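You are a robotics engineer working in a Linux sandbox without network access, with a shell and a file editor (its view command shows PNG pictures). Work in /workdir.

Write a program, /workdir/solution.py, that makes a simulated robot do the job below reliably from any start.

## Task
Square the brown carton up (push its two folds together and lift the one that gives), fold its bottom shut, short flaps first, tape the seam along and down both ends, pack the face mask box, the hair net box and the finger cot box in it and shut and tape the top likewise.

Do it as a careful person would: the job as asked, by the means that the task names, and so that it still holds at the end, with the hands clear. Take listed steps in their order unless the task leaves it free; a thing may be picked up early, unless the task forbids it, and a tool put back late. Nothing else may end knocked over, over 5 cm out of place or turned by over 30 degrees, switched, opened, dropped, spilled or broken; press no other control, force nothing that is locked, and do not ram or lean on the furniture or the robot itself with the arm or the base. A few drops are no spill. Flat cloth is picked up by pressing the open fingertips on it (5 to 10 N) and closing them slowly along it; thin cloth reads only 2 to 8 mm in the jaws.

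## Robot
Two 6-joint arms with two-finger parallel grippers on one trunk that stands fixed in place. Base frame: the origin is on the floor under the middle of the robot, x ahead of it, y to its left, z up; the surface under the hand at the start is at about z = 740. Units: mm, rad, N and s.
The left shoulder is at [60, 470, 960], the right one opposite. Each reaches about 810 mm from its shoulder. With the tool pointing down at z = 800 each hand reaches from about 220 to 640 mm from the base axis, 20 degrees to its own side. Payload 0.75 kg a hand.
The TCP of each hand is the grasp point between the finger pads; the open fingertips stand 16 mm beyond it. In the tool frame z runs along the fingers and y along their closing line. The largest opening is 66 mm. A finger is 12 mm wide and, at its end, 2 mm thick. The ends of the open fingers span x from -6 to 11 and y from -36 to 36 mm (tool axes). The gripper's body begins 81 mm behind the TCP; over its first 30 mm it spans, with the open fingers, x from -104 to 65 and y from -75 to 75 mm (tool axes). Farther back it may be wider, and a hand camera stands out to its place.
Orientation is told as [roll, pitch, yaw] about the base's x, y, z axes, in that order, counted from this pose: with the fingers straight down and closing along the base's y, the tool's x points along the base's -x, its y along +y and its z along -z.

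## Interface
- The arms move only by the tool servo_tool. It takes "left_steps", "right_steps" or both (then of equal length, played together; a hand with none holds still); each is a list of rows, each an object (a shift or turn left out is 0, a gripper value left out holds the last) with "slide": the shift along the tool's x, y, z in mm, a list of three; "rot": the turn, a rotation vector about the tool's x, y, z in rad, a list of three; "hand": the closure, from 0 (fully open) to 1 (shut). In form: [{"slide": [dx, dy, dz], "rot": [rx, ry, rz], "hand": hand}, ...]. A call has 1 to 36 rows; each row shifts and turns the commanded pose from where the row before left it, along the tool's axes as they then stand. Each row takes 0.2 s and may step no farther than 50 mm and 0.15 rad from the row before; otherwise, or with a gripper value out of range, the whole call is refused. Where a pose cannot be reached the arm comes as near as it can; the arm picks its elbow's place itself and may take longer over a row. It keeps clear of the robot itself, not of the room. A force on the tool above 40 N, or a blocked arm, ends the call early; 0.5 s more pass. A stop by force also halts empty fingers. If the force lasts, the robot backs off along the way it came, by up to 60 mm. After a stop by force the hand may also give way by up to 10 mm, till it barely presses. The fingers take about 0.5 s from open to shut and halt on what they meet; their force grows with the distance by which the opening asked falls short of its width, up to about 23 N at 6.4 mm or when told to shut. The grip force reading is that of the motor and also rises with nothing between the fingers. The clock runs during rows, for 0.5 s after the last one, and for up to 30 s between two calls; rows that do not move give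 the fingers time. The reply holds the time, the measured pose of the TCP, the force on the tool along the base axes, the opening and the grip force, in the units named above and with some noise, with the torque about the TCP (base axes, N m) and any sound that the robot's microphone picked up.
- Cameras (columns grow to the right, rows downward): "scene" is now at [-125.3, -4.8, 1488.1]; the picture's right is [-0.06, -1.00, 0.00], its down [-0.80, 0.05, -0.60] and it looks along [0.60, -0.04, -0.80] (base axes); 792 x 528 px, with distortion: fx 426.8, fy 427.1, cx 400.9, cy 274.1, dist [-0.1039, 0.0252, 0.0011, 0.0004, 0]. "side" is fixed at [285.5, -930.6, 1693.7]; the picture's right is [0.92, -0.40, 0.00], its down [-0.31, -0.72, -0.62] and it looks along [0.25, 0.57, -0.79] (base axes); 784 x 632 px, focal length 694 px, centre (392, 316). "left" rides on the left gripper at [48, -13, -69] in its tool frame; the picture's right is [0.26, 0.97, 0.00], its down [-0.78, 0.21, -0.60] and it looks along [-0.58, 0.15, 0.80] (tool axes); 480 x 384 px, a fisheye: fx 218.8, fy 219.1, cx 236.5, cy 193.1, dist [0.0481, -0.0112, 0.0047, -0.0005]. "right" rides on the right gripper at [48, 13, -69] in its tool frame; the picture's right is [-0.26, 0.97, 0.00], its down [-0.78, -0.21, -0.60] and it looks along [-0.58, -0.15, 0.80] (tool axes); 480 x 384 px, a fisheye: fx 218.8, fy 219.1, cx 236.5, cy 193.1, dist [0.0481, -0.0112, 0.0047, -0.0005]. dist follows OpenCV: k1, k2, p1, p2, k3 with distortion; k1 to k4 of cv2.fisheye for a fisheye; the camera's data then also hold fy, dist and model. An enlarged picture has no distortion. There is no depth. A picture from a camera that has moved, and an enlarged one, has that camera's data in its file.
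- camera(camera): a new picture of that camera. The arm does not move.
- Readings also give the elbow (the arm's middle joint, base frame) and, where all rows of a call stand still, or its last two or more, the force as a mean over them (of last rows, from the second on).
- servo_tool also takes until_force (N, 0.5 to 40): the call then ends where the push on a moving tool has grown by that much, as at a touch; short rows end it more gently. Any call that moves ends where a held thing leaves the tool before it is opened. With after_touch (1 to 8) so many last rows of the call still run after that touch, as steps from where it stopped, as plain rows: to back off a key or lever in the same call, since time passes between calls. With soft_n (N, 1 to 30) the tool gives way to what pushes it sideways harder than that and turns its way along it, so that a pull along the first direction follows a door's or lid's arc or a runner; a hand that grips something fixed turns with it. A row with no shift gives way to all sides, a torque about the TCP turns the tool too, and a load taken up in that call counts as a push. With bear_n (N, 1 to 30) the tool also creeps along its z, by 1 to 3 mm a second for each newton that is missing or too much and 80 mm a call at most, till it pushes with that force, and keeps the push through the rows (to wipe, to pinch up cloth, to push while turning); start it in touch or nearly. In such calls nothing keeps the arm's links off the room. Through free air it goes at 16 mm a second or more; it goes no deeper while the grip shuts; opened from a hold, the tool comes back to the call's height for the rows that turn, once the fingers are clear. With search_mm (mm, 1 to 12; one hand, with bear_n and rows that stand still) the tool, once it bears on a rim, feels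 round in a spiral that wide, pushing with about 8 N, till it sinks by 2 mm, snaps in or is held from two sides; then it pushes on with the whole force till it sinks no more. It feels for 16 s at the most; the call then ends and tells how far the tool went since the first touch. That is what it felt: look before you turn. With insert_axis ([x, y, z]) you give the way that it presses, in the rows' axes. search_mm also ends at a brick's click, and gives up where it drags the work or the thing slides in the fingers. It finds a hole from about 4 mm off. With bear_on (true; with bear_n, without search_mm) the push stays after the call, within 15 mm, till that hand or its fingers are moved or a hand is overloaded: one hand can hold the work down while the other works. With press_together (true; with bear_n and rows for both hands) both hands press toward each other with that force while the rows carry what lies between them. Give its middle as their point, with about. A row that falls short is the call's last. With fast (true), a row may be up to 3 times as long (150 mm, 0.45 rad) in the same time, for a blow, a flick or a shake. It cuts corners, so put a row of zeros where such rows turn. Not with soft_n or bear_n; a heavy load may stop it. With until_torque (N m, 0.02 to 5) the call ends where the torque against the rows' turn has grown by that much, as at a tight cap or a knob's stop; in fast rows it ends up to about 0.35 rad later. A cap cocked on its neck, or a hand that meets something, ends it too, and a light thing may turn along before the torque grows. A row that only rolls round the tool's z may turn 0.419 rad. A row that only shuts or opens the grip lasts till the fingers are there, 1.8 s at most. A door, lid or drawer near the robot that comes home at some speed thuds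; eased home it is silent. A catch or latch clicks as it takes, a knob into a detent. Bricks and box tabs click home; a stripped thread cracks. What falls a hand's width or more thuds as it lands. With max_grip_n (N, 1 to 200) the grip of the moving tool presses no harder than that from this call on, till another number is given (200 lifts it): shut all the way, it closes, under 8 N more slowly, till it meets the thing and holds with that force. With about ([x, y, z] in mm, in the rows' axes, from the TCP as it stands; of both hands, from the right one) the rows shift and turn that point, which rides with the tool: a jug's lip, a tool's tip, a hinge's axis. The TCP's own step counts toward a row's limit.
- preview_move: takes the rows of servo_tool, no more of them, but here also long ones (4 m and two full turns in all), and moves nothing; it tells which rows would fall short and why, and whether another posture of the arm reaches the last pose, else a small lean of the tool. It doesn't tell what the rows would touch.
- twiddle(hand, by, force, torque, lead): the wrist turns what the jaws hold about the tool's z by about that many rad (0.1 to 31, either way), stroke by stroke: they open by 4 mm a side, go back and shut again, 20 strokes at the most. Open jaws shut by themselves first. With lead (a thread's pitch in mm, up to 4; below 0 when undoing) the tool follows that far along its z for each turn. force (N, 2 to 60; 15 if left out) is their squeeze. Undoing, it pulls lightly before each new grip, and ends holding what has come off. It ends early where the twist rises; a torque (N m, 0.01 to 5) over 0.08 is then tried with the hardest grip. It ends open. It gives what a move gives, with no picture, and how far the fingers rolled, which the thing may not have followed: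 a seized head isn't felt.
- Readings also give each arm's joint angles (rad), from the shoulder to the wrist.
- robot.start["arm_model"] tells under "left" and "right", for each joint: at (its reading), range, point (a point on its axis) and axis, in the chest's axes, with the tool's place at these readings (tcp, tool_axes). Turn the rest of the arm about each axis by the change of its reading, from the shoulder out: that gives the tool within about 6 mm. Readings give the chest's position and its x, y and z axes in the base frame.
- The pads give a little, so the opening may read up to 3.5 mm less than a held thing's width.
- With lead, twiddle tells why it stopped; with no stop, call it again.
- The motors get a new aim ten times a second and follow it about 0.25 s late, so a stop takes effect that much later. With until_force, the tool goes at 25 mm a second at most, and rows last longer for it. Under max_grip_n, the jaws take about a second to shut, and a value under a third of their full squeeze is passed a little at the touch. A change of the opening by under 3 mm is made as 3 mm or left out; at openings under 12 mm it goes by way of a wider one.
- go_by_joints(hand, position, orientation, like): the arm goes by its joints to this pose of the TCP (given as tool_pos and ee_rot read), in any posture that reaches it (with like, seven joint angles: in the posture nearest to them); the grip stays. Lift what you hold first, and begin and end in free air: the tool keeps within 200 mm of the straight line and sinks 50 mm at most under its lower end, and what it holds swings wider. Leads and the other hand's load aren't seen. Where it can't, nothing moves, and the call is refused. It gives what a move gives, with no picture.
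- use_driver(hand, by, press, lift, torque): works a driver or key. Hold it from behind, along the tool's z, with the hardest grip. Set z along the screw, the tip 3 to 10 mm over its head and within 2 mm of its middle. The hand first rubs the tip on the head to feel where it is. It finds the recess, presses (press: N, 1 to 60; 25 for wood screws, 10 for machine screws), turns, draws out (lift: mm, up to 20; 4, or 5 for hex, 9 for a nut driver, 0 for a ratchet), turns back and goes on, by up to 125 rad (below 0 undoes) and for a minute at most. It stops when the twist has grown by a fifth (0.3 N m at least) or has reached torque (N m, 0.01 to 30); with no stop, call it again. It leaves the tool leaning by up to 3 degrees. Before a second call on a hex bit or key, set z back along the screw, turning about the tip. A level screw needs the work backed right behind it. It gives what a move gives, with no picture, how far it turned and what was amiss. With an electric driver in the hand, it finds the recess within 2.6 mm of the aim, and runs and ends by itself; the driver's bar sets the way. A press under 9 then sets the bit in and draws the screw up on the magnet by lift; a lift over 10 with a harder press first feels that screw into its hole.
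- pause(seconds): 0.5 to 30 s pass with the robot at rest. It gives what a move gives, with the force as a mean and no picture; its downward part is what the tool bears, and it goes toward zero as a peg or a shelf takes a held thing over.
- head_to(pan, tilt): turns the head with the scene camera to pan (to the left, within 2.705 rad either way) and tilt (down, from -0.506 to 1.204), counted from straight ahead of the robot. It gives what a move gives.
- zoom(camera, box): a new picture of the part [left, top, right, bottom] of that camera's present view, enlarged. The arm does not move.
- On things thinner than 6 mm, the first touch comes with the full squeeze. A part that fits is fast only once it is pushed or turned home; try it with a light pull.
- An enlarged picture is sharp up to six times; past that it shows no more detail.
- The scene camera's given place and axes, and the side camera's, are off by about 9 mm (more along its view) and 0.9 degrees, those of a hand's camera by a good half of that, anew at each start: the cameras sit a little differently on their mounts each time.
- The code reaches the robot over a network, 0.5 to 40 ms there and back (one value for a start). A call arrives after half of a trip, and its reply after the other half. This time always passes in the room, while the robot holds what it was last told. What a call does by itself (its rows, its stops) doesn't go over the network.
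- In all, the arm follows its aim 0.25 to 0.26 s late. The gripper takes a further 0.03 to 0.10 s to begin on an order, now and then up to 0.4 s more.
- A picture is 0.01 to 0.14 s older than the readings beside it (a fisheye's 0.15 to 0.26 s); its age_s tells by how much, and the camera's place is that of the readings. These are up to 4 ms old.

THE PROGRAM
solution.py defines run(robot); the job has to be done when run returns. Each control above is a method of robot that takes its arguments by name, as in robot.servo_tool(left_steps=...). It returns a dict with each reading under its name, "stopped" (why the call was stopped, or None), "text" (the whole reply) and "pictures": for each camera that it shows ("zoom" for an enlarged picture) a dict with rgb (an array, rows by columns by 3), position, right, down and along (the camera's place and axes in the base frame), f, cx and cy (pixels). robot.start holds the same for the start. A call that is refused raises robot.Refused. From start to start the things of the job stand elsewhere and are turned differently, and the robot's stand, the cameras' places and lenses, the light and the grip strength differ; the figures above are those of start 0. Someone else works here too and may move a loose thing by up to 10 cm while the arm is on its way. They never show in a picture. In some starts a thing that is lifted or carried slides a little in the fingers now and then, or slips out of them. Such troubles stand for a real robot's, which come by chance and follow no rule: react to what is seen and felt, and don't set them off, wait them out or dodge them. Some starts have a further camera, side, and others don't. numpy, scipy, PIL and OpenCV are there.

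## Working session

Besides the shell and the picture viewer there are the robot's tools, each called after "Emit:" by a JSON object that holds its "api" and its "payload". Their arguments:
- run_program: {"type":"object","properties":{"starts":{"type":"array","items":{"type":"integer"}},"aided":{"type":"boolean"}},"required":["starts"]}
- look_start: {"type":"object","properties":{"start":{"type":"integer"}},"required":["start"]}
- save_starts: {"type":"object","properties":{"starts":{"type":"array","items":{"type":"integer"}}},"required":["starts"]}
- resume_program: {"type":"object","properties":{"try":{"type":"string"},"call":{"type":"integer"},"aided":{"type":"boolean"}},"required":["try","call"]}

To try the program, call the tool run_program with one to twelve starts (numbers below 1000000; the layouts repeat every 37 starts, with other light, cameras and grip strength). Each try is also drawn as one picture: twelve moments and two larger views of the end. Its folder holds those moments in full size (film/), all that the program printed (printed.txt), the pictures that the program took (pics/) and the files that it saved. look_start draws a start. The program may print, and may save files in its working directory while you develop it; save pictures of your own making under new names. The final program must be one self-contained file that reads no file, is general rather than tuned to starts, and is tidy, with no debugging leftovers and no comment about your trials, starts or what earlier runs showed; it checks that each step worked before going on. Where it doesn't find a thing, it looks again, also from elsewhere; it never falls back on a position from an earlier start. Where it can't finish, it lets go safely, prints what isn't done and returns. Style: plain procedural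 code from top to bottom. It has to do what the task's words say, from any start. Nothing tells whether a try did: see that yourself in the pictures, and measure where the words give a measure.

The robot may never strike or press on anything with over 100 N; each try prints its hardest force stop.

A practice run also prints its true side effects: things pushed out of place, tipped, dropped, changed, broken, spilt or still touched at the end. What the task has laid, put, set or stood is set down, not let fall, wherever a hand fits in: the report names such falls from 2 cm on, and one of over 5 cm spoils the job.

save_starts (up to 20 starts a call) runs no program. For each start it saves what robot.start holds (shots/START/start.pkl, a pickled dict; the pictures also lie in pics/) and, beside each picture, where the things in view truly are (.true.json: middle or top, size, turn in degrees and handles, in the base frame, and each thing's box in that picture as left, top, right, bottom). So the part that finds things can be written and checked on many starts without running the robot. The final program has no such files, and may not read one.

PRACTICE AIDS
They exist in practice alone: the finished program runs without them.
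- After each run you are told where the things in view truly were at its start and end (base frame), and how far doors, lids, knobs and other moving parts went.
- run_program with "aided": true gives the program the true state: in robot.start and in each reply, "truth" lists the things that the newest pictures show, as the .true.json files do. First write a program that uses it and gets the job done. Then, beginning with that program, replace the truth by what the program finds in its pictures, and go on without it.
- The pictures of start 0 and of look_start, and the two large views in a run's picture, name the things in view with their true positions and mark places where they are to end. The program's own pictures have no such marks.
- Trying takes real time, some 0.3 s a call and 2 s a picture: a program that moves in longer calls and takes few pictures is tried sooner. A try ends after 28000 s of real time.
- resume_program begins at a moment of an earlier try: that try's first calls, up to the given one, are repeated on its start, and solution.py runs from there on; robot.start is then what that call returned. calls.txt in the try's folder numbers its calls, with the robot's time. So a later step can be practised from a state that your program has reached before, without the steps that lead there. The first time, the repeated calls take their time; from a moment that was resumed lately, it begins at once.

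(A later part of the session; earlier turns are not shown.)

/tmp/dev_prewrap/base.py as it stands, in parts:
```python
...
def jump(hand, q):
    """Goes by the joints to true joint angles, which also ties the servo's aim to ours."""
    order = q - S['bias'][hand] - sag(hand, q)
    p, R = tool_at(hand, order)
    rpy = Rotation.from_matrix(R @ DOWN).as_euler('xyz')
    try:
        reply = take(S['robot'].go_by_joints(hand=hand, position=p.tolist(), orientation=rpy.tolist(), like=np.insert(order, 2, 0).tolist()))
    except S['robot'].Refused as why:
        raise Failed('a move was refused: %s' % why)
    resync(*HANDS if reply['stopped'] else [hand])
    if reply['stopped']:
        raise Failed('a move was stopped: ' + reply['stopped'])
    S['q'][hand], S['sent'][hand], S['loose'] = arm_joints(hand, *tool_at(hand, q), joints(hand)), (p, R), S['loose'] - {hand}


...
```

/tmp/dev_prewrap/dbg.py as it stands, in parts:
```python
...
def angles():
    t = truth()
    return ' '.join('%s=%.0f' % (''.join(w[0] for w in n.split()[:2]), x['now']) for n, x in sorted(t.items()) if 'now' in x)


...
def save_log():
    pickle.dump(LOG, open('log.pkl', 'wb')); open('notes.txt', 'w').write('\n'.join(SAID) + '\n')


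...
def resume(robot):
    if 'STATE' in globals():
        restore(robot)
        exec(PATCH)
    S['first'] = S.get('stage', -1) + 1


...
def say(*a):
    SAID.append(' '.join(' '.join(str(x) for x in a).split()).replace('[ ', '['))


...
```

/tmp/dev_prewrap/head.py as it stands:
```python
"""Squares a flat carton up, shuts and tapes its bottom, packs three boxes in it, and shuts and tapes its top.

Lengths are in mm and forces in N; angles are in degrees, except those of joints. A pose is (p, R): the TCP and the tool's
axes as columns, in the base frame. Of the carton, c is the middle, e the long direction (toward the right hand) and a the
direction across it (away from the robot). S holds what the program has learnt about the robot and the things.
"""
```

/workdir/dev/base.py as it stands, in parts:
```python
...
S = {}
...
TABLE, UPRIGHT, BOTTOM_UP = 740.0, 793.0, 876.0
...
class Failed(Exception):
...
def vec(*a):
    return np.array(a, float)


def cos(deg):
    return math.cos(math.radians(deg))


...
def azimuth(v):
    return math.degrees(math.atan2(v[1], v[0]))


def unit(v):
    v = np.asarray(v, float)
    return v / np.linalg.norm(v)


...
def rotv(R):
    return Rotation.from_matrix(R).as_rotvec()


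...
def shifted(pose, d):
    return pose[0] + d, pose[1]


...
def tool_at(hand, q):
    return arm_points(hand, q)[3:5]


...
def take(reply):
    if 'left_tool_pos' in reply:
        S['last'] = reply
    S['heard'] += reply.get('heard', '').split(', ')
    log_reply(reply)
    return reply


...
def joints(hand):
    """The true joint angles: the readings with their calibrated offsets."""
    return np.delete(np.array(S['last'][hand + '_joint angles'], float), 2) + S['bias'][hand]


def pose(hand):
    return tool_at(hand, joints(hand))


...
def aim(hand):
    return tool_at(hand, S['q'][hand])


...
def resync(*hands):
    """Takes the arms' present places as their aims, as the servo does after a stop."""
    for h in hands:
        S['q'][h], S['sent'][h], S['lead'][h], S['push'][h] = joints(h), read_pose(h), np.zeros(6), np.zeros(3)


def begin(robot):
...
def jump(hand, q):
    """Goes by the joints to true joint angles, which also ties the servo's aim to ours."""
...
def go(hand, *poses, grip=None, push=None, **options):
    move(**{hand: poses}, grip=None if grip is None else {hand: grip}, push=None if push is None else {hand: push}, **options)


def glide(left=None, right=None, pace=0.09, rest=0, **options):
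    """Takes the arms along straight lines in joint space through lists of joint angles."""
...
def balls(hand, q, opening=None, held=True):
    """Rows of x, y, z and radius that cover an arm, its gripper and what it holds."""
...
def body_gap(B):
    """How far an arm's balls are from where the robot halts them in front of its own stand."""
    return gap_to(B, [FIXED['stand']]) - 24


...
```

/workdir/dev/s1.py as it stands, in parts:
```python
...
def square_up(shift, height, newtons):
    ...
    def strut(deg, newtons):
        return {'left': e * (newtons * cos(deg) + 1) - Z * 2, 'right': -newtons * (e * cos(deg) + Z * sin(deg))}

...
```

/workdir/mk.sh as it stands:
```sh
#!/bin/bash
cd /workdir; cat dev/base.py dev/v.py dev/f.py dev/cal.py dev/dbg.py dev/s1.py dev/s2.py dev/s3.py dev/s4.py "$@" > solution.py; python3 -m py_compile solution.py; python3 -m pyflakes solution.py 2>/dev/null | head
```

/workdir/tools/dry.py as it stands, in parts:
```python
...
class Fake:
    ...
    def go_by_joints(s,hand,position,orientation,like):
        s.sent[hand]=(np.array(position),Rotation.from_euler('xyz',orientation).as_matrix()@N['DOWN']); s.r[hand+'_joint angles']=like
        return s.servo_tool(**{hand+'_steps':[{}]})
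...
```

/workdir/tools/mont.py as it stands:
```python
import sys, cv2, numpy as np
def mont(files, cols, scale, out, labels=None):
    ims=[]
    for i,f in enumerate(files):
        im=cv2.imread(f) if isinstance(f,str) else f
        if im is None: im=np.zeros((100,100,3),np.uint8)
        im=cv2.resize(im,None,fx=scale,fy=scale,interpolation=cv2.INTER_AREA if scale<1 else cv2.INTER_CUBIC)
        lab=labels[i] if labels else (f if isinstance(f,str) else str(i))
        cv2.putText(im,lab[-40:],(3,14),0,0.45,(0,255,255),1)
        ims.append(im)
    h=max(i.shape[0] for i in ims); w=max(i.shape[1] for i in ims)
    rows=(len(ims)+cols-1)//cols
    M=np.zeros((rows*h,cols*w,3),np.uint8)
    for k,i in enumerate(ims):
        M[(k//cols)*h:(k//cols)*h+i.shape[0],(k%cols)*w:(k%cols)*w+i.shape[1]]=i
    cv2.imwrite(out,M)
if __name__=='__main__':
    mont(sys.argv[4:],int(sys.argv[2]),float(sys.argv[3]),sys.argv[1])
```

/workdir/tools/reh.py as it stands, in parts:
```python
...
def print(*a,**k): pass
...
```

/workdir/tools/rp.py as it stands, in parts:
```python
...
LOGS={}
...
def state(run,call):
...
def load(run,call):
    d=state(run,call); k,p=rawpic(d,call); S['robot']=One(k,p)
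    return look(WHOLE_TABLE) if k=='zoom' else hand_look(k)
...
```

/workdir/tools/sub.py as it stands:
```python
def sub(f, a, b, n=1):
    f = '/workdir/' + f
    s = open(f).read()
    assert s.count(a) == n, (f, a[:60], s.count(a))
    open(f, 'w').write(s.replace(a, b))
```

```bash
cd /workdir; cat > /tmp/c.py <<'EOF'
import sys,pickle,glob,numpy as np
np.set_printoptions(suppress=True,precision=2,linewidth=200)
tot=0
for run in sorted(glob.glob('/workdir/runs/09[2-7]_*')):
    try: L=pickle.load(open(run+'/log.pkl','rb'))
    except Exception: continue
    C={int(l.split()[0]):l.split()[-1] for l in open(run+'/calls.txt')}
    prev=None
    for l in L:
        r=l[0]; s=pickle.loads(l[2]); n=s['n']
        if 'left_tool_pos' not in r: continue
        if prev is not None and C.get(n)=='go_by_joints':
            for h in ('left','right'):
                a,b=np.delete(prev[h+'_joint angles'],2),np.delete(r[h+'_joint angles'],2)
                if a[4]*b[4]<0:
                    tot+=1
                    if len(s['held'][h]): print(run[-12:],n,h,s['carried'],a,b,np.round(prev[h+'_tool_pos']),np.round(r[h+'_tool_pos']))
        prev=r
print(tot)
EOF
python3 /tmp/c.py | cut -c1-200 | tail -40
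```

```text
/092_start55 446 left face mask [ 0.46  0.37  1.88 -0.9  -0.16  0.07] [ 0.55  0.34  1.79 -0.4   0.22 -0.33] [555. 199. 923.] [542. 197. 924.]
/092_start61 451 left face mask [ 0.51  0.39  1.92 -0.92 -0.22  0.44] [ 0.58  0.36  1.81 -0.34  0.16 -0.13] [525. 167. 901.] [528. 173. 912.]
/092_start62 558 left finger cot [ 0.29  0.36  1.9  -0.84 -0.16 -0.  ] [ 0.44  0.34  1.8  -0.33  0.21 -0.41] [588. 284. 919.] [564. 247. 920.]
/092_start64 431 left face mask [ 0.52  0.37  1.85 -0.91 -0.16 -0.15] [ 0.59  0.35  1.76 -0.41  0.21 -0.5 ] [546. 165. 936.] [536. 170. 934.]
/092_start66 467 left hair net [ 0.37  0.26  2.09 -0.8  -0.18  0.01] [ 0.48  0.26  1.93 -0.32  0.19 -0.35] [523. 261. 906.] [524. 240. 918.]
/092_start66 518 left finger cot [ 0.35  0.37  1.88 -0.82 -0.19  0.07] [ 0.47  0.34  1.79 -0.31  0.19 -0.33] [580. 248. 924.] [561. 227. 926.]
/092_start67 498 left face mask [ 0.42  0.37  1.98 -0.85 -0.17  0.29] [ 0.52  0.35  1.86 -0.35  0.2  -0.21] [536. 231. 883.] [530. 214. 898.]
/092_start69 539 left finger cot [ 0.61  0.4   1.85 -0.93 -0.22  0.14] [ 0.66  0.39  1.75 -0.44  0.12 -0.26] [508. 113. 921.] [521. 124. 927.]
/093_start40 468 left face mask [ 0.6   0.18  2.31 -0.7  -0.15  0.01] [ 0.64  0.2   2.08 -0.24  0.23 -0.43] [407. 212. 864.] [438. 200. 887.]
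/093_start40 520 left hair net [ 0.45  0.28  2.12 -0.84 -0.13  0.04] [ 0.54  0.28  1.96 -0.4   0.21 -0.36] [494. 241. 878.] [501. 226. 894.]
/093_start40 569 left finger cot [ 0.37  0.38  1.91 -0.92 -0.13  0.09] [ 0.49  0.35  1.81 -0.42  0.25 -0.35] [566. 251. 900.] [549. 229. 910.]
/093_start45 499 left finger cot [ 0.53  0.39  1.87 -0.93 -0.19  0.16] [ 0.6   0.36  1.78 -0.43  0.19 -0.26] [531. 157. 914.] [531. 166. 922.]
/093_start49 462 left face mask [ 0.61  0.49  1.78 -1.1  -0.15  0.58] [ 0.64  0.43  1.72 -0.54  0.23 -0.01] [524. 115. 889.] [531. 146. 905.]
/093_start56 581 left finger cot [ 0.66  0.54  1.8  -1.   -0.2   0.77] [ 0.68  0.46  1.75 -0.48  0.16  0.15] [494.  90. 857.] [514. 123. 887.]
/093_start68 471 left hair net [ 0.63  0.45  1.83 -1.03 -0.2   0.46] [ 0.67  0.41  1.74 -0.5   0.16 -0.05] [504. 106. 895.] [518. 124. 912.]
/093_start68 525 left finger cot [ 0.76  0.37  2.04 -0.81 -0.21  0.34] [ 0.77  0.36  1.87 -0.39  0.17 -0.12] [413.  90. 871.] [454. 108. 890.]
/093_start72 432 left face mask [ 0.54  0.32  1.71 -0.74 -0.16 -0.58] [ 0.59  0.31  1.69 -0.32  0.17 -0.74] [ 572.  141. 1026.] [554. 151. 991.]
095_start111 546 left finger cot [ 0.4   0.34  1.9  -0.92 -0.18 -0.06] [ 0.52  0.33  1.81 -0.41  0.19 -0.41] [562. 224. 931.] [548. 209. 931.]
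095_start129 436 left face mask [ 0.46  0.36  1.89 -0.85 -0.16  0.02] [ 0.55  0.34  1.8  -0.39  0.22 -0.33] [552. 201. 920.] [541. 198. 922.]
095_start143 556 left finger cot [ 0.6   0.39  1.87 -0.9  -0.22  0.1 ] [ 0.65  0.37  1.77 -0.44  0.13 -0.28] [508. 121. 920.] [520. 131. 928.]
097_start161 595 left finger cot [ 0.52  0.31  2.02 -0.85 -0.13 -0.05] [ 0.58  0.3   1.89 -0.44  0.22 -0.36] [505. 195. 900.] [509. 197. 908.]
683
```

```bash
cd /workdir; cat > /tmp/c.py <<'EOF'
exec(open('/workdir/tools/rp.py').read())
def info(h,a,b):
    (p,R),(p2,R2)=tool_at(h,a),tool_at(h,b)
    way=[tool_at(h,q) for q in np.linspace(a,b,21)]
    tilt=max(np.degrees(np.arccos(np.clip((Rk@R.T@Z)@Z,-1,1))) for _,Rk in way)
    return 'turn %.1f tilt %.1f dist %.0f dz %.0f'%(np.degrees(np.linalg.norm(rotv(R.T@R2))),tilt,np.linalg.norm(p2-p),p2[2]-p[2])
for run in sorted(glob.glob('/workdir/runs/0[89][2-7]_*')):
    try: L=pickle.load(open(run+'/log.pkl','rb'))
    except Exception: continue
    C={int(l.split()[0]):l.split()[-1] for l in open(run+'/calls.txt')}
    prev=None
    for l in L:
        r=l[0]
        if 'left_tool_pos' not in r: continue
        s=pickle.loads(l[2]); n=s['n']
        if prev is not None and C.get(n)=='go_by_joints':
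            for h in ('left','right'):
                a,b=np.delete(prev[h+'_joint angles'],2),np.delete(r[h+'_joint angles'],2)
                if np.abs(a-b).max()>0.25 and len(s['held'][h]): print(run[-12:],n,h,s.get('carried'),info(h,a,b))
        prev=r
a=vec(0.61,0.49,1.77,-1.13,-0.15,0.61)
for b in (vec(0.65,0.39,1.7,-0.54,0.24,0),vec(0.65,0.41,1.7,-0.54,0.24,0)): print('refused',info('left',a,b))
EOF
python3 /tmp/c.py | cut -c1-200 | tail -50
```

```text
s/084_start0 523 left None turn 13.7 tilt 10.2 dist 27 dz 1
/084_start11 512 left None turn 12.5 tilt 8.8 dist 24 dz 15
/085_start31 465 left None turn 13.4 tilt 10.4 dist 27 dz 13
/085_start31 516 left None turn 13.6 tilt 11.1 dist 50 dz 21
/085_start35 398 left None turn 19.9 tilt 16.4 dist 33 dz -29
/087_start13 509 left finger cot turn 12.2 tilt 8.9 dist 8 dz 8
/087_start14 430 left face mask turn 12.6 tilt 11.5 dist 21 dz 15
/087_start14 474 left hair net turn 12.9 tilt 11.5 dist 13 dz 11
/087_start15 520 left finger cot turn 13.3 tilt 9.7 dist 10 dz 8
/087_start16 489 left finger cot turn 14.8 tilt 9.8 dist 16 dz 5
/087_start37 499 left finger cot turn 14.1 tilt 10.8 dist 21 dz 0
/087_start48 511 left finger cot turn 13.2 tilt 9.9 dist 19 dz 11
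s/087_start9 413 left face mask turn 10.6 tilt 8.2 dist 31 dz 20
s/087_start9 463 left hair net turn 12.4 tilt 10.1 dist 9 dz 5
/092_start55 446 left face mask turn 14.1 tilt 11.3 dist 12 dz 1
/092_start61 451 left face mask turn 13.4 tilt 11.9 dist 12 dz 11
/092_start62 558 left finger cot turn 11.9 tilt 11.1 dist 44 dz 1
/092_start64 431 left face mask turn 15.3 tilt 11.1 dist 10 dz -2
/092_start66 467 left hair net turn 11.0 tilt 9.1 dist 25 dz 13
/092_start66 518 left finger cot turn 12.8 tilt 11.4 dist 29 dz 2
/092_start67 498 left face mask turn 12.0 tilt 11.8 dist 24 dz 16
/092_start69 539 left finger cot turn 13.7 tilt 8.8 dist 18 dz 6
/093_start40 468 left face mask turn 10.1 tilt 9.5 dist 40 dz 23
/093_start40 520 left hair net turn 10.1 tilt 9.4 dist 22 dz 16
/093_start40 569 left finger cot turn 12.0 tilt 11.3 dist 30 dz 8
/093_start45 499 left finger cot turn 14.3 tilt 10.9 dist 12 dz 8
/093_start49 462 left face mask turn 15.8 tilt 13.5 dist 36 dz 16
/093_start56 581 left finger cot turn 15.8 tilt 14.6 dist 49 dz 29
/093_start68 471 left hair net turn 14.1 tilt 10.8 dist 29 dz 17
/093_start68 525 left finger cot turn 14.4 tilt 12.5 dist 48 dz 19
/093_start72 432 left face mask turn 20.7 tilt 17.1 dist 41 dz -36
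095_start111 546 left finger cot turn 13.8 tilt 10.5 dist 21 dz -0
095_start129 436 left face mask turn 14.0 tilt 11.4 dist 12 dz 2
095_start143 556 left finger cot turn 13.4 tilt 9.0 dist 17 dz 8
097_start161 595 left finger cot turn 12.6 tilt 9.2 dist 9 dz 8
refused turn 14.4 tilt 11.3 dist 53 dz 44
refused turn 14.9 tilt 12.0 dist 44 dz 33
```

```bash
cd /workdir; cat > /tmp/t.py <<'EOF'

def run(robot):
    begin(robot); resume(robot)
    def attempt(tag, q):
        try:
            jump('left', q); print(tag, 'ok', joints('left').round(2), pose('left')[0].round()); return True
        except Failed as why:
            print(tag, 'refused'); return False
    q0 = S['q']['left'].copy(); q1 = vec(0.66, 0.42, 1.7, -0.52, 0.2, 0.02); goal = vec(0.74, 0.28, 1.59, 0.55, 0.92, -1.1)
    other = vec(0.74, 0.28, 1.59, 0.55 - math.pi, -0.92, math.pi - 1.1)
    for name, q in (('half', q0 + (q1 - q0) * 0.5), ('2/3', q0 + (q1 - q0) * 0.7), ('pure', q0 + vec(0, 0, 0, 0, 0.4, 0)), ('pure big', q0 + vec(0, -0.1, 0, 0, 0.8, 0)),
                    ('no bend', q1 * vec(1, 1, 1, 1, -1, 1) + vec(0, -0.1, 0, 0, 0, 0)), ('other', other)):
        if attempt(name, q):
            if not attempt('  return', q0):
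                break
    glide(left=[q1], pace=0.05, rest=2); print('glide', joints('left').round(2), S['q']['left'].round(2), S['loose'])
    attempt('goal', goal)
    save_log()
EOF
python3 tools/res.py 097_start160 479 dev/t1.py /tmp/t.py 2>&1 | tail -3 | cut -c1-200
```

```text
dry ok 14 calls 12 s
097_start160 479
```

Emit:
{"api": "resume_program", "payload": {"try": "097_start160", "call": 479}}

```text
start 160: the program ran to its end; ended at 795 s after 13 calls; force stops 0; side effects: box masks is still touched; picture: runs/099_start160/film.png
truly, at the start (base frame, mm): face mask box middle [462.0, 65.0, 765.0], turned 110.0 degrees; brown carton inside top [506.0, -188.0, 828.0], turned -103.0 degrees; hair net box middle [544.0, 95.0, 763.0], turned 110.0 degrees; finger cot box middle [625.0, 125.0, 761.0], turned 110.0 degrees; brown carton back bottom flap middle [421.0, -343.0, 752.0], turned to 0.0 degrees (shut 90.0, open 0.0); brown carton front bottom flap middle [458.0, -177.0, 742.0], turned to 0.0 degrees (shut 90.0, open 0.0); brown carton right bottom flap middle [417.0, -378.0, 745.0], turned to -0.0 degrees (shut 90.0, open 0.0); brown carton left bottom flap middle [469.0, -144.0, 749.0], turned to 0.0 degrees (shut 90.0, open 0.0); brown carton back wall middle [512.0, -363.0, 752.0], turned to 178.0 degrees (shut 90.0, open 0.0); brown carton left wall middle [557.0, -163.0, 749.0], turned to 2.0 degrees (shut 90.0, open 0.0); brown carton back top flap middle [604.0, -384.0, 752.0], turned to 0.0 degrees (shut 90.0, open 0.0); brown carton front top flap middle [641.0, -218.0, 742.0], turned to 0.0 degrees (shut 90.0, open 0.0); brown carton left top flap middle [645.0, -183.0, 749.0], turned to 0.0 degrees (shut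 90.0, open 0.0); order tray middle [544.0, 95.0, 745.0], turned 110.0 degrees; red tape gun middle [530.0, -577.0, 769.0], turned 26.0 degrees
truly, at the end (base frame, mm): brown carton middle [455.0, -149.0, 792.0], turned -66.0 degrees; face mask box middle [371.0, 59.0, 948.0], turned 91.0 degrees; brown carton inside top [375.0, -184.0, 748.0], turned -66.0 degrees; hair net box middle [543.0, 98.0, 763.0], turned 109.0 degrees; finger cot box middle [624.0, 126.0, 761.0], turned 109.0 degrees; brown carton left top flap middle [328.0, -76.0, 882.0], turned to 1.3 degrees (shut 90.0, open 0.0); brown carton left wall middle [328.0, -76.0, 792.0], turned to 87.7 degrees (shut 90.0, open 0.0); brown carton front top flap middle [454.0, -150.0, 886.0], turned to 1.2 degrees (shut 90.0, open 0.0); order tray middle [543.0, 98.0, 745.0], turned 109.0 degrees; brown carton left bottom flap middle [346.0, -114.0, 746.0], turned to 89.9 degrees (shut 90.0, open 0.0); brown carton back top flap middle [299.0, -225.0, 886.0], turned to 0.5 degrees (shut 90.0, open 0.0); brown carton right top flap middle [426.0, -299.0, 882.0], turned to -0.0 degrees (shut 90.0, open 0.0); brown carton front bottom flap middle [415.0, -167.0, 742.0], turned to 90.1 degrees (shut 90.0, open 0.0); brown carton back wall middle [298.0, -225.0, 792.0], turned to 92.3 degrees (shut 90.0, open 0.0); red tape gun middle [504.0, -580.0, 769.0], turned 2.0 degrees; brown carton back bottom flap middle [338.0, -208.0, 742.0], turned to 90.1 degrees (shut 90.0, open 0.0)
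truly, parts that move: brown carton back bottom flap turns from 90 (shut) to 0 (open) degrees: 0 at the start, 0 to 90.1 on the way, 90.1 at the end; brown carton front bottom flap turns from 90 (shut) to 0 (open) degrees: 0 at the start, 0 to 90.1 on the way, 90.1 at the end; brown carton right bottom flap turns from 90 (shut) to 0 (open) degrees: -0 at the start, -0 to 89.9 on the way, 89.9 at the end; brown carton left bottom flap turns from 90 (shut) to 0 (open) degrees: 0 at the start, 0 to 89.9 on the way, 89.9 at the end; brown carton back wall turns from 90 (shut) to 0 (open) degrees: 178 at the start, 92.3 to 178 on the way, 92.3 at the end; brown carton left wall turns from 90 (shut) to 0 (open) degrees: 2 at the start, 2 to 87.7 on the way, 87.7 at the end; brown carton back top flap turns from 90 (shut) to 0 (open) degrees: 0 at the start, 0 to 0.5 on the way, 0.5 at the end; brown carton front top flap turns from 90 (shut) to 0 (open) degrees: 0 at the start, 0 to 1.2 on the way, 1.2 at the end
half ok [ 0.64  0.47  1.74 -0.94 -0.01  0.45] [533. 118. 901.]
  return ok [ 0.63  0.48  1.75 -1.08 -0.19  0.6 ] [521.  95. 907.]
2/3 ok [ 0.64  0.46  1.73 -0.69  0.08  0.19] [535. 125. 905.]
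  return ok [ 0.62  0.48  1.75 -1.12 -0.19  0.64] [521.  96. 906.]
pure ok [ 0.62  0.48  1.76 -1.1   0.2   0.62] [542. 166. 877.]
  return ok [ 0.62  0.48  1.76 -1.09 -0.19  0.62] [520.  97. 904.]
pure big ok [ 0.62  0.4   1.76 -1.08  0.6   0.6 ] [547. 243. 909.]
  return ok [ 0.62  0.48  1.76 -1.1  -0.19  0.63] [520.  98. 904.]
no bend ok [ 0.65  0.34  1.71 -0.55 -0.2   0.05] [ 532.   81. 1027.]
  return ok [ 0.63  0.48  1.75 -1.08 -0.19  0.61] [521.  95. 908.]
other refused
glide [ 0.66  0.43  1.7  -0.49  0.2  -0.02] [ 0.66  0.42  1.7  -0.52  0.2   0.02] set()
goal ok [ 0.74  0.29  1.6   0.55  0.91 -1.1 ] [375.  73. 968.]
```

```bash
cd /workdir; cat > /tmp/b.py <<'EOF'
exec(open('/workdir/tools/rp.py').read())
import re
def tips(h):
    p,R=pose(h); return min((p + R @ vec(x, y, 16))[2] for x in (-3.5, 8.5) for y in (-2, 2)) - TABLE
for d in sorted(glob.glob('/workdir/runs/09[3457]_*')):
    name=d.split('/')[-1]
    for l in open(d+'/notes.txt'):
        m=re.match(r'(\d+) pressed',l)
        if m:
            n=int(m.group(1)); out=[]
            for k in range(n-1,n+6):
                state(name,k); out.append(tips('left'))
            state(name,n); R=aim('left')[1]; e=unit(S['push']['left']*(1,1,0))
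            print(name,n,np.round(out,1),'swing %.0f'%((azimuth(R[:,2])-azimuth(e)+180)%360-180),'q',S['q']['left'].round(1),'Fz',S['last']['left_wrist_force'][2])
    LOGS.clear()
EOF
python3 /tmp/b.py
```

```text
093_start40 166 [-1.7 -1.1 -0.5  0.1  0.2 -0.3 -2.1] swing 0 q [0.7 0.9 1.3 0.5 0.8 0.4] Fz 0.3
093_start42 165 [-1.6  1.2  1.6  1.4  0.9  3.9  6.2] swing 0 q [1.  1.  1.1 0.3 0.7 1. ] Fz 3.0
093_start45 147 [-0.4  1.2  1.   1.3  0.5 -0.3 -0.3] swing 0 q [0.8 0.9 1.2 0.5 0.8 0.4] Fz 1.1
093_start47 180 [-1.5  2.5  2.8  2.5  2.3 -1.1 -1.7] swing 0 q [1.1 1.  0.9 0.2 0.8 1.1] Fz 1.8
093_start49 166 [-1.2  1.8  2.3  3.   0.4 -0.3 -0.9] swing -0 q [0.9 0.9 1.2 0.4 0.7 0.7] Fz 1.7
093_start54 163 [  0.1  14.4  14.4   6.3  53.4 321.2 321.2] swing 0 q [1.  1.1 0.8 0.3 0.9 0.7] Fz 1.1
093_start54 215 [-0.5  0.9  1.1  0.5 -0.5 -0.3 -3.1] swing 0 q [1.  1.1 0.8 0.3 0.9 0.7] Fz 0.9
093_start56 197 [-1.9  1.6  0.3  0.7  0.4  0.2 -2.1] swing -0 q [0.9 1.  1.1 0.4 0.8 0.5] Fz 1.6
093_start58 175 [-1.1  0.4  0.5  1.1  1.  -0.4 -0.8] swing 0 q [0.9 0.8 1.5 0.5 0.6 0.5] Fz 2.2
093_start63 166 [-0.4  1.1  1.1  1.3  0.9  5.9  4.4] swing -0 q [0.8 1.  1.1 0.4 0.8 0.5] Fz 0.4
093_start68 164 [-1.   1.7  0.4  0.5  1.7  0.7 -0.9] swing 0 q [0.9 1.  1.1 0.3 0.8 0.8] Fz 2.6
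093_start72 168 [ 0.1  1.3  1.9  1.7  1.4  0.  -1. ] swing -0 q [0.6 0.8 1.4 0.5 0.6 0.4] Fz 2.4
093_start73 172 [-0.   2.5  2.   2.7  1.7 -0.3 -1.6] swing -0 q [0.9 0.9 1.2 0.3 0.7 0.9] Fz 1.8
094_start100 165 [-0.3  1.7  1.3  1.1  1.4  0.6 -1.7] swing 0 q [0.9 0.9 1.2 0.4 0.8 0.5] Fz 0.6
094_start108 167 [-1.1  1.8  1.2  1.9  1.5 -0.2 -1.3] swing -0 q [0.9 1.  1.1 0.3 0.7 1. ] Fz 2.4
094_start45 148 [-1.8  0.1  0.5  0.7 -0.  -0.9 -1.1] swing -0 q [0.8 0.9 1.2 0.5 0.8 0.4] Fz 1.3
094_start79 166 [-1.   2.2  2.3  2.4  2.3 -0.2 -2.7] swing 0 q [1.  1.  1.1 0.3 0.7 1. ] Fz 1.0
094_start84 177 [-1.2  2.8  2.7  2.2  1.6  0.3 19. ] swing 0 q [1.  1.1 0.9 0.2 0.8 1.1] Fz 2.1
094_start91 164 [ 0.7  0.5 -0.2  0.4  1.  -2.3 -2. ] swing -0 q [1.  1.1 0.8 0.3 0.9 0.7] Fz 2.5
095_start111 166 [-1.2  1.8  1.9  1.9  1.8  0.1 -0.4] swing 11 q [0.8 0.7 1.7 0.5 0.4 0.6] Fz 2.1
095_start116 164 [-1.1  2.2  1.8  1.9  0.7  0.  -1.3] swing 17 q [1.  0.9 1.2 0.1 0.6 1.4] Fz 2.0
095_start121 183 [ 0.1  1.   1.2  2.   1.9 -0.2 -1.1] swing 17 q [1.1 1.1 0.9 0.  0.8 1.5] Fz 0.3
095_start128 163 [ -0.2  13.   13.7   6.3  53.8 320.3 320.3] swing 0 q [1.  1.1 0.8 0.3 0.9 0.7] Fz 1.7
095_start128 201 [-1.1 -0.5 -0.  -1.5 -2.2 -2.6 -4.6] swing 0 q [1.  1.1 0.8 0.3 0.9 0.7] Fz 1.3
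095_start129 163 [-0.5  3.   2.   3.   2.8  1.   0.5] swing 17 q [0.9 0.8 1.5 0.3 0.5 0.9] Fz 1.2
095_start137 165 [-0.9  1.5  1.3  1.2  1.1  1.1 -1. ] swing 17 q [0.9 0.9 1.3 0.3 0.6 0.8] Fz 3.4
095_start143 165 [-1.4  1.1  1.1  1.3 -0.4 -1.9 -3.2] swing 17 q [1.  0.9 1.3 0.1 0.6 1.4] Fz 0.6
095_start145 166 [-1.1  1.   0.4  0.7 -0.4 -1.  -2.1] swing 17 q [0.9 1.1 0.9 0.3 0.8 1. ] Fz 3.4
097_start160 195 [-0.8  0.5  0.5  0.2  0.2 -0.2 -0.7] swing 2 q [0.9 1.  1.1 0.4 0.8 0.6] Fz 1.6
097_start161 183 [ -0.1  11.9  12.6   6.4  53.9 319.1 319.1] swing 11 q [0.9 0.9 1.3 0.2 0.6 1.1] Fz 0.0
097_start161 236 [-1.1  1.7  2.3  3.1  1.5  0.1 -1.3] swing 12 q [0.9 0.9 1.3 0.2 0.6 1.1] Fz 2.7
```

```bash
cd /workdir; cat > /tmp/e.py <<'EOF'
exec(open('/workdir/tools/sub.py').read())
sub('dev/s1.py',"""        return {'left': e * (newtons * cos(deg) + 1) - Z * 2, 'right'""","""        return {'left': e * (newtons * cos(deg) + 1) - Z * (2 + newtons / 4), 'right'""")
EOF
python3 /tmp/e.py; grep -n "def jump" -A16 dev/base.py; grep -n "def travel" -A26 dev/base.py; grep -n "MARK [012]" runs/095_start128/notes.txt runs/093_start54/notes.txt; grep -n "def retried" -A12 dev/t1.py
```

```text
303:def jump(hand, q):
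304-    """Goes by the joints to true joint angles, which also ties the servo's aim to ours."""
305-    order = q - S['bias'][hand] - sag(hand, q)
306-    p, R = tool_at(hand, order)
307-    rpy = Rotation.from_matrix(R @ DOWN).as_euler('xyz')
308-    try:
309-        reply = take(S['robot'].go_by_joints(hand=hand, position=p.tolist(), orientation=rpy.tolist(),
310-                                             like=np.insert(order, 2, 0).tolist()))
311-    except S['robot'].Refused as why:
312-        raise Failed('a move was refused: %s' % why)
313-    resync(*HANDS if reply['stopped'] else [hand])
314-    if reply['stopped']:
315-        raise Failed('a move was stopped: ' + reply['stopped'])
316-    S['q'][hand], S['sent'][hand], S['loose'] = arm_joints(hand, *tool_at(hand, q), joints(hand)), (p, R), S['loose'] - {hand}
317-
318-
319-def drive(ways, grip=None, push=None, **options):
500:def travel(hand, to, grip=None, pace=0.1, rest=0):
501-    """Takes a hand through free air to a pose or to joint angles. The stretch where the wrist is straight is left to the joints."""
502-    def along(way, rest=0):
503-        glide(**{hand: way}, pace=pace, rest=rest, grip=None if grip is None else {hand: grip}, push={hand: NOTHING})
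504-
505-    goal, way = easy(hand, to) if isinstance(to, tuple) else to, []
506-    if hand in S['loose']:
507-        resync(hand)
508-        if body_gap(balls(hand, joints(hand))[:-3]) < 10:
509-            go(hand, shifted(aim(hand), vec(6, 0, 50)), step=10)
510-        jump(hand, joints(hand))
511-    nodes = [S['q'][hand]] + free_way(hand, goal)
512-    for a, b in zip(nodes, nodes[1:]):
513-        straight = [q for q in np.linspace(a, b, 60) if abs(q[4]) < 0.2]
514-        if straight:
515-            along(way + straight[:1])
516-            for q in np.linspace(straight[0], straight[-1], int(np.abs(straight[-1] - straight[0]).max() / 0.7) + 2)[1:]:
517-                jump(hand, q)
518-            way = []
519-        way.append(b)
520-    along(way, rest)
521-    if np.abs(joints(hand) - goal).max() > 0.25 or hand in S['loose']:
522-        jump(hand, goal)
523-
524-
525-def enter(hand, poses, **options):
526-    """Takes a hand to the first of some poses, in the posture from which it best gets through the others."""
runs/095_start128/notes.txt:1:0 MARK 0
runs/095_start128/notes.txt:35:147 MARK 1
runs/095_start128/notes.txt:67:222 MARK 2
runs/095_start128/notes.txt:239:647 MARK 10
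runs/095_start128/notes.txt:286:739 MARK 11
runs/093_start54/notes.txt:1:0 MARK 0
runs/093_start54/notes.txt:31:147 MARK 1
runs/093_start54/notes.txt:63:236 MARK 2
runs/093_start54/notes.txt:230:655 MARK 10
runs/093_start54/notes.txt:276:751 MARK 11
4:def retried(action, tries):
5-    """Carries out an action with one set of arguments after another, till it works."""
6-    for arguments in tries[:-1]:
7-        try:
8-            return action(*arguments)
9-        except (Failed, S['robot'].Refused) as why:
10-            print('Once more, because', why); say(S['n'], 'AGAIN', why)
11-    return action(*tries[-1])
12-
13-
14-def prepare():
15-    """Calibrates cameras and arms, finds the things and slides the flat carton to where it can be squared up."""
16-    park(*HANDS)
```

```bash
cd /workdir; cat > /tmp/e.py <<'EOF'
exec(open('/workdir/tools/sub.py').read())
sub('dev/base.py',"""    try:
        reply = take(S['robot'].go_by_joints(hand=hand, position=p.tolist(), orientation=rpy.tolist(),
                                             like=np.insert(order, 2, 0).tolist()))
    except S['robot'].Refused as why:
        raise Failed('a move was refused: %s' % why)
""","""    reply = take(S['robot'].go_by_joints(hand=hand, position=p.tolist(), orientation=rpy.tolist(), like=np.insert(order, 2, 0).tolist()))
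""")
sub('dev/base.py',"""def travel(hand, to, grip=None, pace=0.1, rest=0):
    \"\"\"Takes a hand through free air to a pose or to joint angles. The stretch where the wrist is straight is left to the joints.\"\"\"
""","""def tie(hand):
    \"\"\"Ties the servo's aim to ours where the arm stands, or a little higher if it is too near to something for that.\"\"\"
    for rise in (body_gap(balls(hand, joints(hand))[:-3]) < 10, True):
        resync(hand)
        if rise:
            go(hand, shifted(aim(hand), vec(6, 0, 50)), step=10)
        with suppress(S['robot'].Refused):
            return jump(hand, joints(hand))
    raise Failed('the %s arm is not in free air' % hand)


def cross(hand, q):
    \"\"\"Takes an arm along a stretch where its wrist is straight: by the joints or, if that is refused, by short rows.\"\"\"
    try:
        jump(hand, q)
    except S['robot'].Refused:
        glide(**{hand: [q]}, pace=0.05, rest=2); say(S['n'], 'AGAIN by rows')
        if abs(joints(hand)[3] - q[3]) > 1:
            raise Failed('the %s forearm rolled the other way' % hand)


def travel(hand, to, grip=None, pace=0.1, rest=0):
    \"\"\"Takes a hand through free air to a pose or to joint angles.\"\"\"
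""")
sub('dev/base.py',"""        resync(hand)
        if body_gap(balls(hand, joints(hand))[:-3]) < 10:
            go(hand, shifted(aim(hand), vec(6, 0, 50)), step=10)
        jump(hand, joints(hand))
    nodes""","""        tie(hand)
    nodes""")
sub('dev/base.py',"""0.7) + 2)[1:]:
                jump(hand, q)""","""0.7) + 2)[1:]:
                cross(hand, q)""")
EOF
python3 /tmp/e.py; head -12 dev/base.py; cat dev/head.py | tail -5; echo "LAST_STAGE=1" > /tmp/l1.py; python3 tools/res.py 097_start161 165 dev/t1.py /tmp/l1.py | tail -5 | cut -c1-200
```

```text
import math
from contextlib import suppress
import numpy as np
import cv2
from scipy.spatial.transform import Rotation
from scipy.optimize import least_squares
from scipy.sparse.csgraph import shortest_path

S = {}
HANDS = ('left', 'right')
SIDE = {'left': 1.0, 'right': -1.0}
DOWN = np.diag([-1.0, 1.0, -1.0])

Lengths are in mm and forces in N; angles are in degrees, except those of joints. A pose is (p, R): the TCP and the tool's
axes as columns, in the base frame. Of the carton, c is the middle, e the long direction (toward the right hand) and a the
direction across it (away from the robot). S holds what the program has learnt about the robot and the things.
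"""
dry ok 31 calls 49 s
097_start161 165DRY call 183 left jump [0.94 0.91 1.35 1.09 0.25 0.3 ] [0.94 0.88 1.31 0.52 0.35 0.86]
```

Emit:
{"api": "resume_program", "payload": {"try": "097_start161", "call": 165, "aided": true}}

```text
start 161: the program ran to its end; ended at 318 s after 38 calls; force stops 0; side effects: none; picture: runs/100_start161/film.png
truly, at the start (base frame, mm): face mask box middle [474.0, 146.0, 765.0], turned -100.0 degrees; brown carton inside top [412.0, -187.0, 828.0], turned -69.0 degrees; hair net box middle [387.0, 162.0, 763.0], turned -100.0 degrees; finger cot box middle [303.0, 178.0, 761.0], turned -100.0 degrees; brown carton left bottom flap middle [357.0, -171.0, 749.0], turned to 0.0 degrees (shut 90.0, open 0.0); brown carton front bottom flap middle [367.0, -205.0, 742.0], turned to 0.0 degrees (shut 90.0, open 0.0); brown carton left wall middle [441.0, -138.0, 749.0], turned to 2.0 degrees (shut 90.0, open 0.0); order tray middle [387.0, 162.0, 745.0], turned -100.0 degrees; brown carton left top flap middle [525.0, -105.0, 749.0], turned to 0.0 degrees (shut 90.0, open 0.0); brown carton front top flap middle [541.0, -137.0, 742.0], turned to 0.0 degrees (shut 90.0, open 0.0); brown carton back bottom flap middle [429.0, -363.0, 752.0], turned to 0.0 degrees (shut 90.0, open 0.0); brown carton back wall middle [516.0, -329.0, 752.0], turned to 178.0 degrees (shut 90.0, open 0.0); brown carton right bottom flap middle [445.0, -395.0, 745.0], turned to -0.0 degrees (shut 90.0, open 0.0); brown carton right wall middle [529.0, -362.0, 745.0], turned to 2.0 degrees (shut 90.0, open 0.0); brown carton back top flap middle [603.0, -295.0, 752.0], turned to 0.0 degrees (shut 90.0, open 0.0); brown carton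 right top flap middle [613.0, -329.0, 745.0], turned to -0.0 degrees (shut 90.0, open 0.0)
truly, at the end (base frame, mm): brown carton middle [444.0, -185.0, 742.0], turned -91.0 degrees; face mask box middle [474.0, 146.0, 765.0], turned -100.0 degrees; brown carton inside top [399.0, -184.0, 829.0], turned -91.0 degrees; hair net box middle [387.0, 162.0, 763.0], turned -100.0 degrees; finger cot box middle [303.0, 178.0, 761.0], turned -100.0 degrees; brown carton left bottom flap middle [365.0, -95.0, 827.0], turned to 39.5 degrees (shut 90.0, open 0.0); brown carton back wall middle [444.0, -195.0, 915.0], turned to 93.6 degrees (shut 90.0, open 0.0); brown carton left wall middle [445.0, -68.0, 829.0], turned to 86.4 degrees (shut 90.0, open 0.0); brown carton right wall middle [442.0, -312.0, 828.0], turned to 86.4 degrees (shut 90.0, open 0.0); brown carton back bottom flap middle [350.0, -194.0, 916.0], turned to -1.2 degrees (shut 90.0, open 0.0); brown carton back top flap middle [537.0, -197.0, 915.0], turned to 0.0 degrees (shut 90.0, open 0.0); brown carton front bottom flap middle [350.0, -184.0, 742.0], turned to -0.1 degrees (shut 90.0, open 0.0); brown carton right top flap middle [532.0, -313.0, 828.0], turned to 0.0 degrees (shut 90.0, open 0.0); brown carton right bottom flap middle [352.0, -311.0, 828.0], turned to 0.0 degrees (shut 90.0, open 0.0); order tray middle [387.0, 162.0, 745.0], turned -100.0 degrees; brown carton left top flap middle [535.0, -70.0, 829.0], turned to 0.0 degrees (shut 90.0, open 0.0)
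truly, parts that move: brown carton left bottom flap turns from 90 (shut) to 0 (open) degrees: 0 at the start, 0 to 79.1 on the way, 39.5 at the end; brown carton front bottom flap turns from 90 (shut) to 0 (open) degrees: 0 at the start, -0.1 to 0 on the way, -0.1 at the end; brown carton left wall turns from 90 (shut) to 0 (open) degrees: 2 at the start, 2 to 114.7 on the way, 86.4 at the end; brown carton left top flap turns from 90 (shut) to 0 (open) degrees: 0 at the start, 0 to 0 on the way, 0 at the end; brown carton front top flap turns from 90 (shut) to 0 (open) degrees: 0 at the start, 0 to 0 on the way, 0 at the end; brown carton back bottom flap turns from 90 (shut) to 0 (open) degrees: 0 at the start, -1.5 to 0 on the way, -1.2 at the end; brown carton back wall turns from 90 (shut) to 0 (open) degrees: 178 at the start, 65.3 to 178 on the way, 93.6 at the end; brown carton right bottom flap turns from 90 (shut) to 0 (open) degrees: -0 at the start, -0 to -0 on the way, 0 at the end
The carton is packed and taped shut.
```

```bash
cd /workdir; grep -n "pressed\|lifted\|arc" runs/100_start161/notes.txt | cut -c1-200; python3 tools/res.py 095_start128 147 dev/t1.py /tmp/l1.py | tail -2 | cut -c1-200
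```

```text
8:182 pressed z10.5 c[429 -220 747] yaw-80 sh2 B0/0/-0/0 T0/0/0/0 | l p[397 -14 756] e[-3 -2 1] r0.5 F[-6 19 4] w0 | r p[466 -394 774] e[1 3 2] r0.5 F[2 -13 3] w66
9:183 lifted c[427 -221 753] yaw-80 sh6 B0/0/0/0 T0/0/0/0 | l p[397 -15 756] e[-3 -2 0] r0.5 F[-5 19 4] w0 | r p[462 -394 787] e[-3 3 -3] r0.8 F[4 -14 -4] w66
10:184 arc 20 2 c[426 -218 770] yaw-80 sh18 B0/0/0/0 T0/0/0/0 | l p[396 -16 756] e[-4 -3 0] r0.5 F[-5 14 3] w0 | r p[460 -388 822] e[-3 -1 -5] r0.7 F[3 -11 -2] w66
11:185 arc 35 4 c[424 -209 789] yaw-80 sh33 B0/0/0/0 T0/0/0/0 | l p[395 -15 755] e[-5 -3 -1] r0.7 F[-5 10 2] w0 | r p[457 -370 860] e[-3 -3 -6] r0.9 F[1 -7 0] w66
12:186 arc 60 15 c[428 -210 815] yaw-81 sh53 B0/0/0/0 T0/0/0/0 | l p[406 -35 754] e[1 4 -1] r0.5 F[-4 8 3] w0 | r p[455 -350 911] e[-1 -7 -5] r0.8 F[1 -3 -3] w66
13:187 arc 75 15 c[432 -224 824] yaw-81 sh70 B0/0/0/0 T0/0/0/0 | l p[411 -66 751] e[2 5 -3] r0.7 F[-3 6 1] w0 | r p[455 -343 927] e[0 -7 -6] r1.0 F[1 -3 -2] w66
14:188 arc 93 13 c[427 -198 829] yaw-81 sh89 B0/0/0/0 T0/0/0/0 | l p[410 -67 750] e[1 3 -3] r0.5 F[1 0 1] w0 | r p[447 -290 937] e[0 -6 -1] r0.8 F[-4 -4 0] w66
dry ok 31 calls 50 s
095_start128 147
```

Emit:
{"api": "resume_program", "payload": {"try": "095_start128", "call": 147, "aided": true}}

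```text
start 128: the program ran to its end; ended at 300 s after 37 calls; force stops 0; side effects: none; picture: runs/101_start128/film.png
truly, at the start (base frame, mm): brown carton middle [389.0, -265.0, 742.0], turned -75.0 degrees; face mask box middle [463.0, -45.0, 765.0], turned -177.0 degrees; brown carton inside top [346.0, -277.0, 828.0], turned -75.0 degrees; hair net box middle [458.0, 43.0, 763.0], turned -177.0 degrees; finger cot box middle [453.0, 129.0, 761.0], turned -177.0 degrees; brown carton back bottom flap middle [343.0, -454.0, 752.0], turned to 0.0 degrees (shut 90.0, open 0.0); brown carton back wall middle [434.0, -429.0, 752.0], turned to 178.0 degrees (shut 90.0, open 0.0); brown carton front bottom flap middle [298.0, -290.0, 742.0], turned to 0.0 degrees (shut 90.0, open 0.0); brown carton left bottom flap middle [293.0, -255.0, 749.0], turned to 0.0 degrees (shut 90.0, open 0.0); brown carton left wall middle [379.0, -231.0, 749.0], turned to 2.0 degrees (shut 90.0, open 0.0); brown carton back top flap middle [524.0, -404.0, 752.0], turned to 0.0 degrees (shut 90.0, open 0.0); brown carton front top flap middle [479.0, -240.0, 742.0], turned to 0.0 degrees (shut 90.0, open 0.0); brown carton left top flap middle [466.0, -207.0, 749.0], turned to 0.0 degrees (shut 90.0, open 0.0); red tape gun middle [418.0, -667.0, 769.0], turned 20.0 degrees
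truly, at the end (base frame, mm): brown carton middle [355.0, -271.0, 742.0], turned -102.0 degrees; face mask box middle [486.0, -40.0, 765.0], turned -172.0 degrees; brown carton inside top [312.0, -261.0, 829.0], turned -102.0 degrees; hair net box middle [473.0, 47.0, 763.0], turned -172.0 degrees; finger cot box middle [461.0, 132.0, 761.0], turned -172.0 degrees; brown carton left bottom flap middle [296.0, -168.0, 827.0], turned to 40.4 degrees (shut 90.0, open 0.0); brown carton left wall middle [380.0, -158.0, 829.0], turned to 85.9 degrees (shut 90.0, open 0.0); brown carton back wall middle [353.0, -283.0, 915.0], turned to 94.1 degrees (shut 90.0, open 0.0); brown carton right wall middle [328.0, -396.0, 829.0], turned to 85.9 degrees (shut 90.0, open 0.0); brown carton back bottom flap middle [261.0, -263.0, 917.0], turned to -1.2 degrees (shut 90.0, open 0.0); brown carton back top flap middle [445.0, -303.0, 915.0], turned to 0.0 degrees (shut 90.0, open 0.0); brown carton front bottom flap middle [263.0, -251.0, 742.0], turned to -0.6 degrees (shut 90.0, open 0.0); brown carton right top flap middle [416.0, -415.0, 828.0], turned to 0.0 degrees (shut 90.0, open 0.0); brown carton right bottom flap middle [240.0, -376.0, 829.0], turned to -0.0 degrees (shut 90.0, open 0.0); brown carton left top flap middle [468.0, -177.0, 828.0], turned to -0.3 degrees (shut 90.0, open 0.0); order tray middle [473.0, 48.0, 745.0], turned -172.0 degrees
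truly, parts that move: brown carton back bottom flap turns from 90 (shut) to 0 (open) degrees: 0 at the start, -1.8 to 0 on the way, -1.2 at the end; brown carton back wall turns from 90 (shut) to 0 (open) degrees: 178 at the start, 64.3 to 178 on the way, 94.1 at the end; brown carton front bottom flap turns from 90 (shut) to 0 (open) degrees: 0 at the start, -0.6 to 0 on the way, -0.6 at the end; brown carton left bottom flap turns from 90 (shut) to 0 (open) degrees: 0 at the start, 0 to 82.1 on the way, 40.4 at the end; brown carton left wall turns from 90 (shut) to 0 (open) degrees: 2 at the start, 2 to 115.7 on the way, 85.9 at the end; brown carton back top flap turns from 90 (shut) to 0 (open) degrees: 0 at the start, 0 to 0 on the way, 0 at the end; brown carton front top flap turns from 90 (shut) to 0 (open) degrees: 0 at the start, 0 to 0.6 on the way, 0.6 at the end; brown carton left top flap turns from 90 (shut) to 0 (open) degrees: 0 at the start, -0.3 to 0 on the way, -0.3 at the end
The carton is packed and taped shut.
```

```bash
cd /workdir; grep -n "pressed\|lifted\|arc" runs/101_start128/notes.txt | cut -c1-200; python3 tools/res.py 097_start160 449 dev/t1.py | tail -2 | cut -c1-200
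```

```text
8:163 pressed z10.1 c[338 -304 747] yaw-96 sh2 B0/-/0/0 T-0/-/1/0 | l p[372 -93 755] e[-5 -2 -1] r0.4 F[0 17 4] w0 | r p[335 -477 773] e[0 1 0] r0.1 F[0 -14 4] w66
9:164 lifted c[337 -304 753] yaw-96 sh6 B0/-/0/0 T-0/-/1/0 | l p[372 -93 754] e[-5 -2 -2] r0.6 F[3 14 3] w0 | r p[333 -476 787] e[-2 2 -2] r1.0 F[-3 -14 -4] w66
10:165 arc 20 2 c[337 -300 771] yaw-96 sh19 B0/-/0/0 T-0/-/1/0 | l p[372 -94 754] e[-4 -2 -2] r0.7 F[-1 15 3] w0 | r p[334 -469 823] e[-2 -1 -3] r0.7 F[-2 -11 -3] w66
11:166 arc 35 2 c[338 -291 792] yaw-96 sh34 B0/-/0/0 T-0/-/1/0 | l p[372 -94 753] e[-5 -2 -3] r0.8 F[0 6 -1] w0 | r p[336 -449 863] e[-2 -2 -2] r0.7 F[-2 -8 -2] w66
12:167 arc 60 12 c[343 -291 817] yaw-97 sh53 B0/-/0/0 T-0/-/1/0 | l p[377 -113 753] e[5 5 -3] r0.9 F[0 3 2] w0 | r p[341 -427 913] e[0 -4 -2] r0.8 F[-1 -3 -2] w66
13:168 arc 75 9 c[341 -305 826] yaw-97 sh71 B0/-/0/0 T-0/-/1/0 | l p[372 -146 750] e[3 3 -3] r0.6 F[1 2 1] w0 | r p[340 -420 929] e[-1 -3 -3] r0.6 F[-1 -2 -3] w66
14:169 arc 93 5 c[344 -279 829] yaw-97 sh91 B0/-/0/0 T-0/-/1/0 | l p[370 -147 749] e[1 2 -4] r0.8 F[-1 3 2] w0 | r p[347 -366 936] e[0 -1 -1] r0.5 F[-5 -4 6] w66
dry ok 255 calls 451 s
097_start160 449
```

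Emit:
{"api": "resume_program", "payload": {"try": "097_start160", "call": 449, "aided": true}}

```text
start 160: the program ran to its end; ended at 1289 s after 358 calls; force stops 0; side effects: none; picture: runs/102_start160/film.png
truly, at the start (base frame, mm): face mask box middle [462.0, 65.0, 765.0], turned 110.0 degrees; brown carton inside top [506.0, -188.0, 828.0], turned -103.0 degrees; hair net box middle [544.0, 95.0, 763.0], turned 110.0 degrees; finger cot box middle [625.0, 125.0, 761.0], turned 110.0 degrees; brown carton back bottom flap middle [421.0, -343.0, 752.0], turned to 0.0 degrees (shut 90.0, open 0.0); brown carton front bottom flap middle [458.0, -177.0, 742.0], turned to 0.0 degrees (shut 90.0, open 0.0); brown carton right bottom flap middle [417.0, -378.0, 745.0], turned to -0.0 degrees (shut 90.0, open 0.0); brown carton left bottom flap middle [469.0, -144.0, 749.0], turned to 0.0 degrees (shut 90.0, open 0.0); brown carton back wall middle [512.0, -363.0, 752.0], turned to 178.0 degrees (shut 90.0, open 0.0); brown carton left wall middle [557.0, -163.0, 749.0], turned to 2.0 degrees (shut 90.0, open 0.0); brown carton back top flap middle [604.0, -384.0, 752.0], turned to 0.0 degrees (shut 90.0, open 0.0); brown carton front top flap middle [641.0, -218.0, 742.0], turned to 0.0 degrees (shut 90.0, open 0.0); brown carton left top flap middle [645.0, -183.0, 749.0], turned to 0.0 degrees (shut 90.0, open 0.0); order tray middle [544.0, 95.0, 745.0], turned 110.0 degrees; red tape gun middle [530.0, -577.0, 769.0], turned 26.0 degrees
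truly, at the end (base frame, mm): brown carton middle [459.0, -159.0, 792.0], turned -68.0 degrees; face mask box middle [361.0, -143.0, 768.0], turned 112.0 degrees; brown carton inside top [378.0, -191.0, 748.0], turned -68.0 degrees; hair net box middle [361.0, -144.0, 808.0], turned 111.0 degrees; finger cot box middle [402.0, -248.0, 764.0], turned -68.0 degrees; red tape gun middle [515.0, -586.0, 769.0], turned 27.0 degrees; brown carton right top flap middle [407.0, -268.0, 839.0], turned to 89.9 degrees (shut 90.0, open 0.0); brown carton right wall middle [424.0, -307.0, 792.0], turned to 87.7 degrees (shut 90.0, open 0.0); brown carton back top flap middle [340.0, -213.0, 843.0], turned to 90.2 degrees (shut 90.0, open 0.0); brown carton back wall middle [300.0, -229.0, 792.0], turned to 92.3 degrees (shut 90.0, open 0.0); brown carton front top flap middle [419.0, -175.0, 843.0], turned to 90.2 degrees (shut 90.0, open 0.0)
truly, parts that move: brown carton back bottom flap turns from 90 (shut) to 0 (open) degrees: 0 at the start, -2.2 to 90.3 on the way, 90 at the end; brown carton front bottom flap turns from 90 (shut) to 0 (open) degrees: 0 at the start, -1.6 to 90.3 on the way, 90 at the end; brown carton right bottom flap turns from 90 (shut) to 0 (open) degrees: -0 at the start, -0 to 113 on the way, 89.7 at the end; brown carton left bottom flap turns from 90 (shut) to 0 (open) degrees: 0 at the start, 0 to 106.2 on the way, 89.7 at the end; brown carton back wall turns from 90 (shut) to 0 (open) degrees: 178 at the start, 62.8 to 178 on the way, 92.3 at the end; brown carton left wall turns from 90 (shut) to 0 (open) degrees: 2 at the start, 2 to 117.2 on the way, 87.7 at the end; brown carton back top flap turns from 90 (shut) to 0 (open) degrees: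 0 at the start, -0.2 to 90.3 on the way, 90.2 at the end; brown carton front top flap turns from 90 (shut) to 0 (open) degrees: 0 at the start, -1.2 to 90.3 on the way, 90.2 at the end
The carton is packed and taped shut.
```

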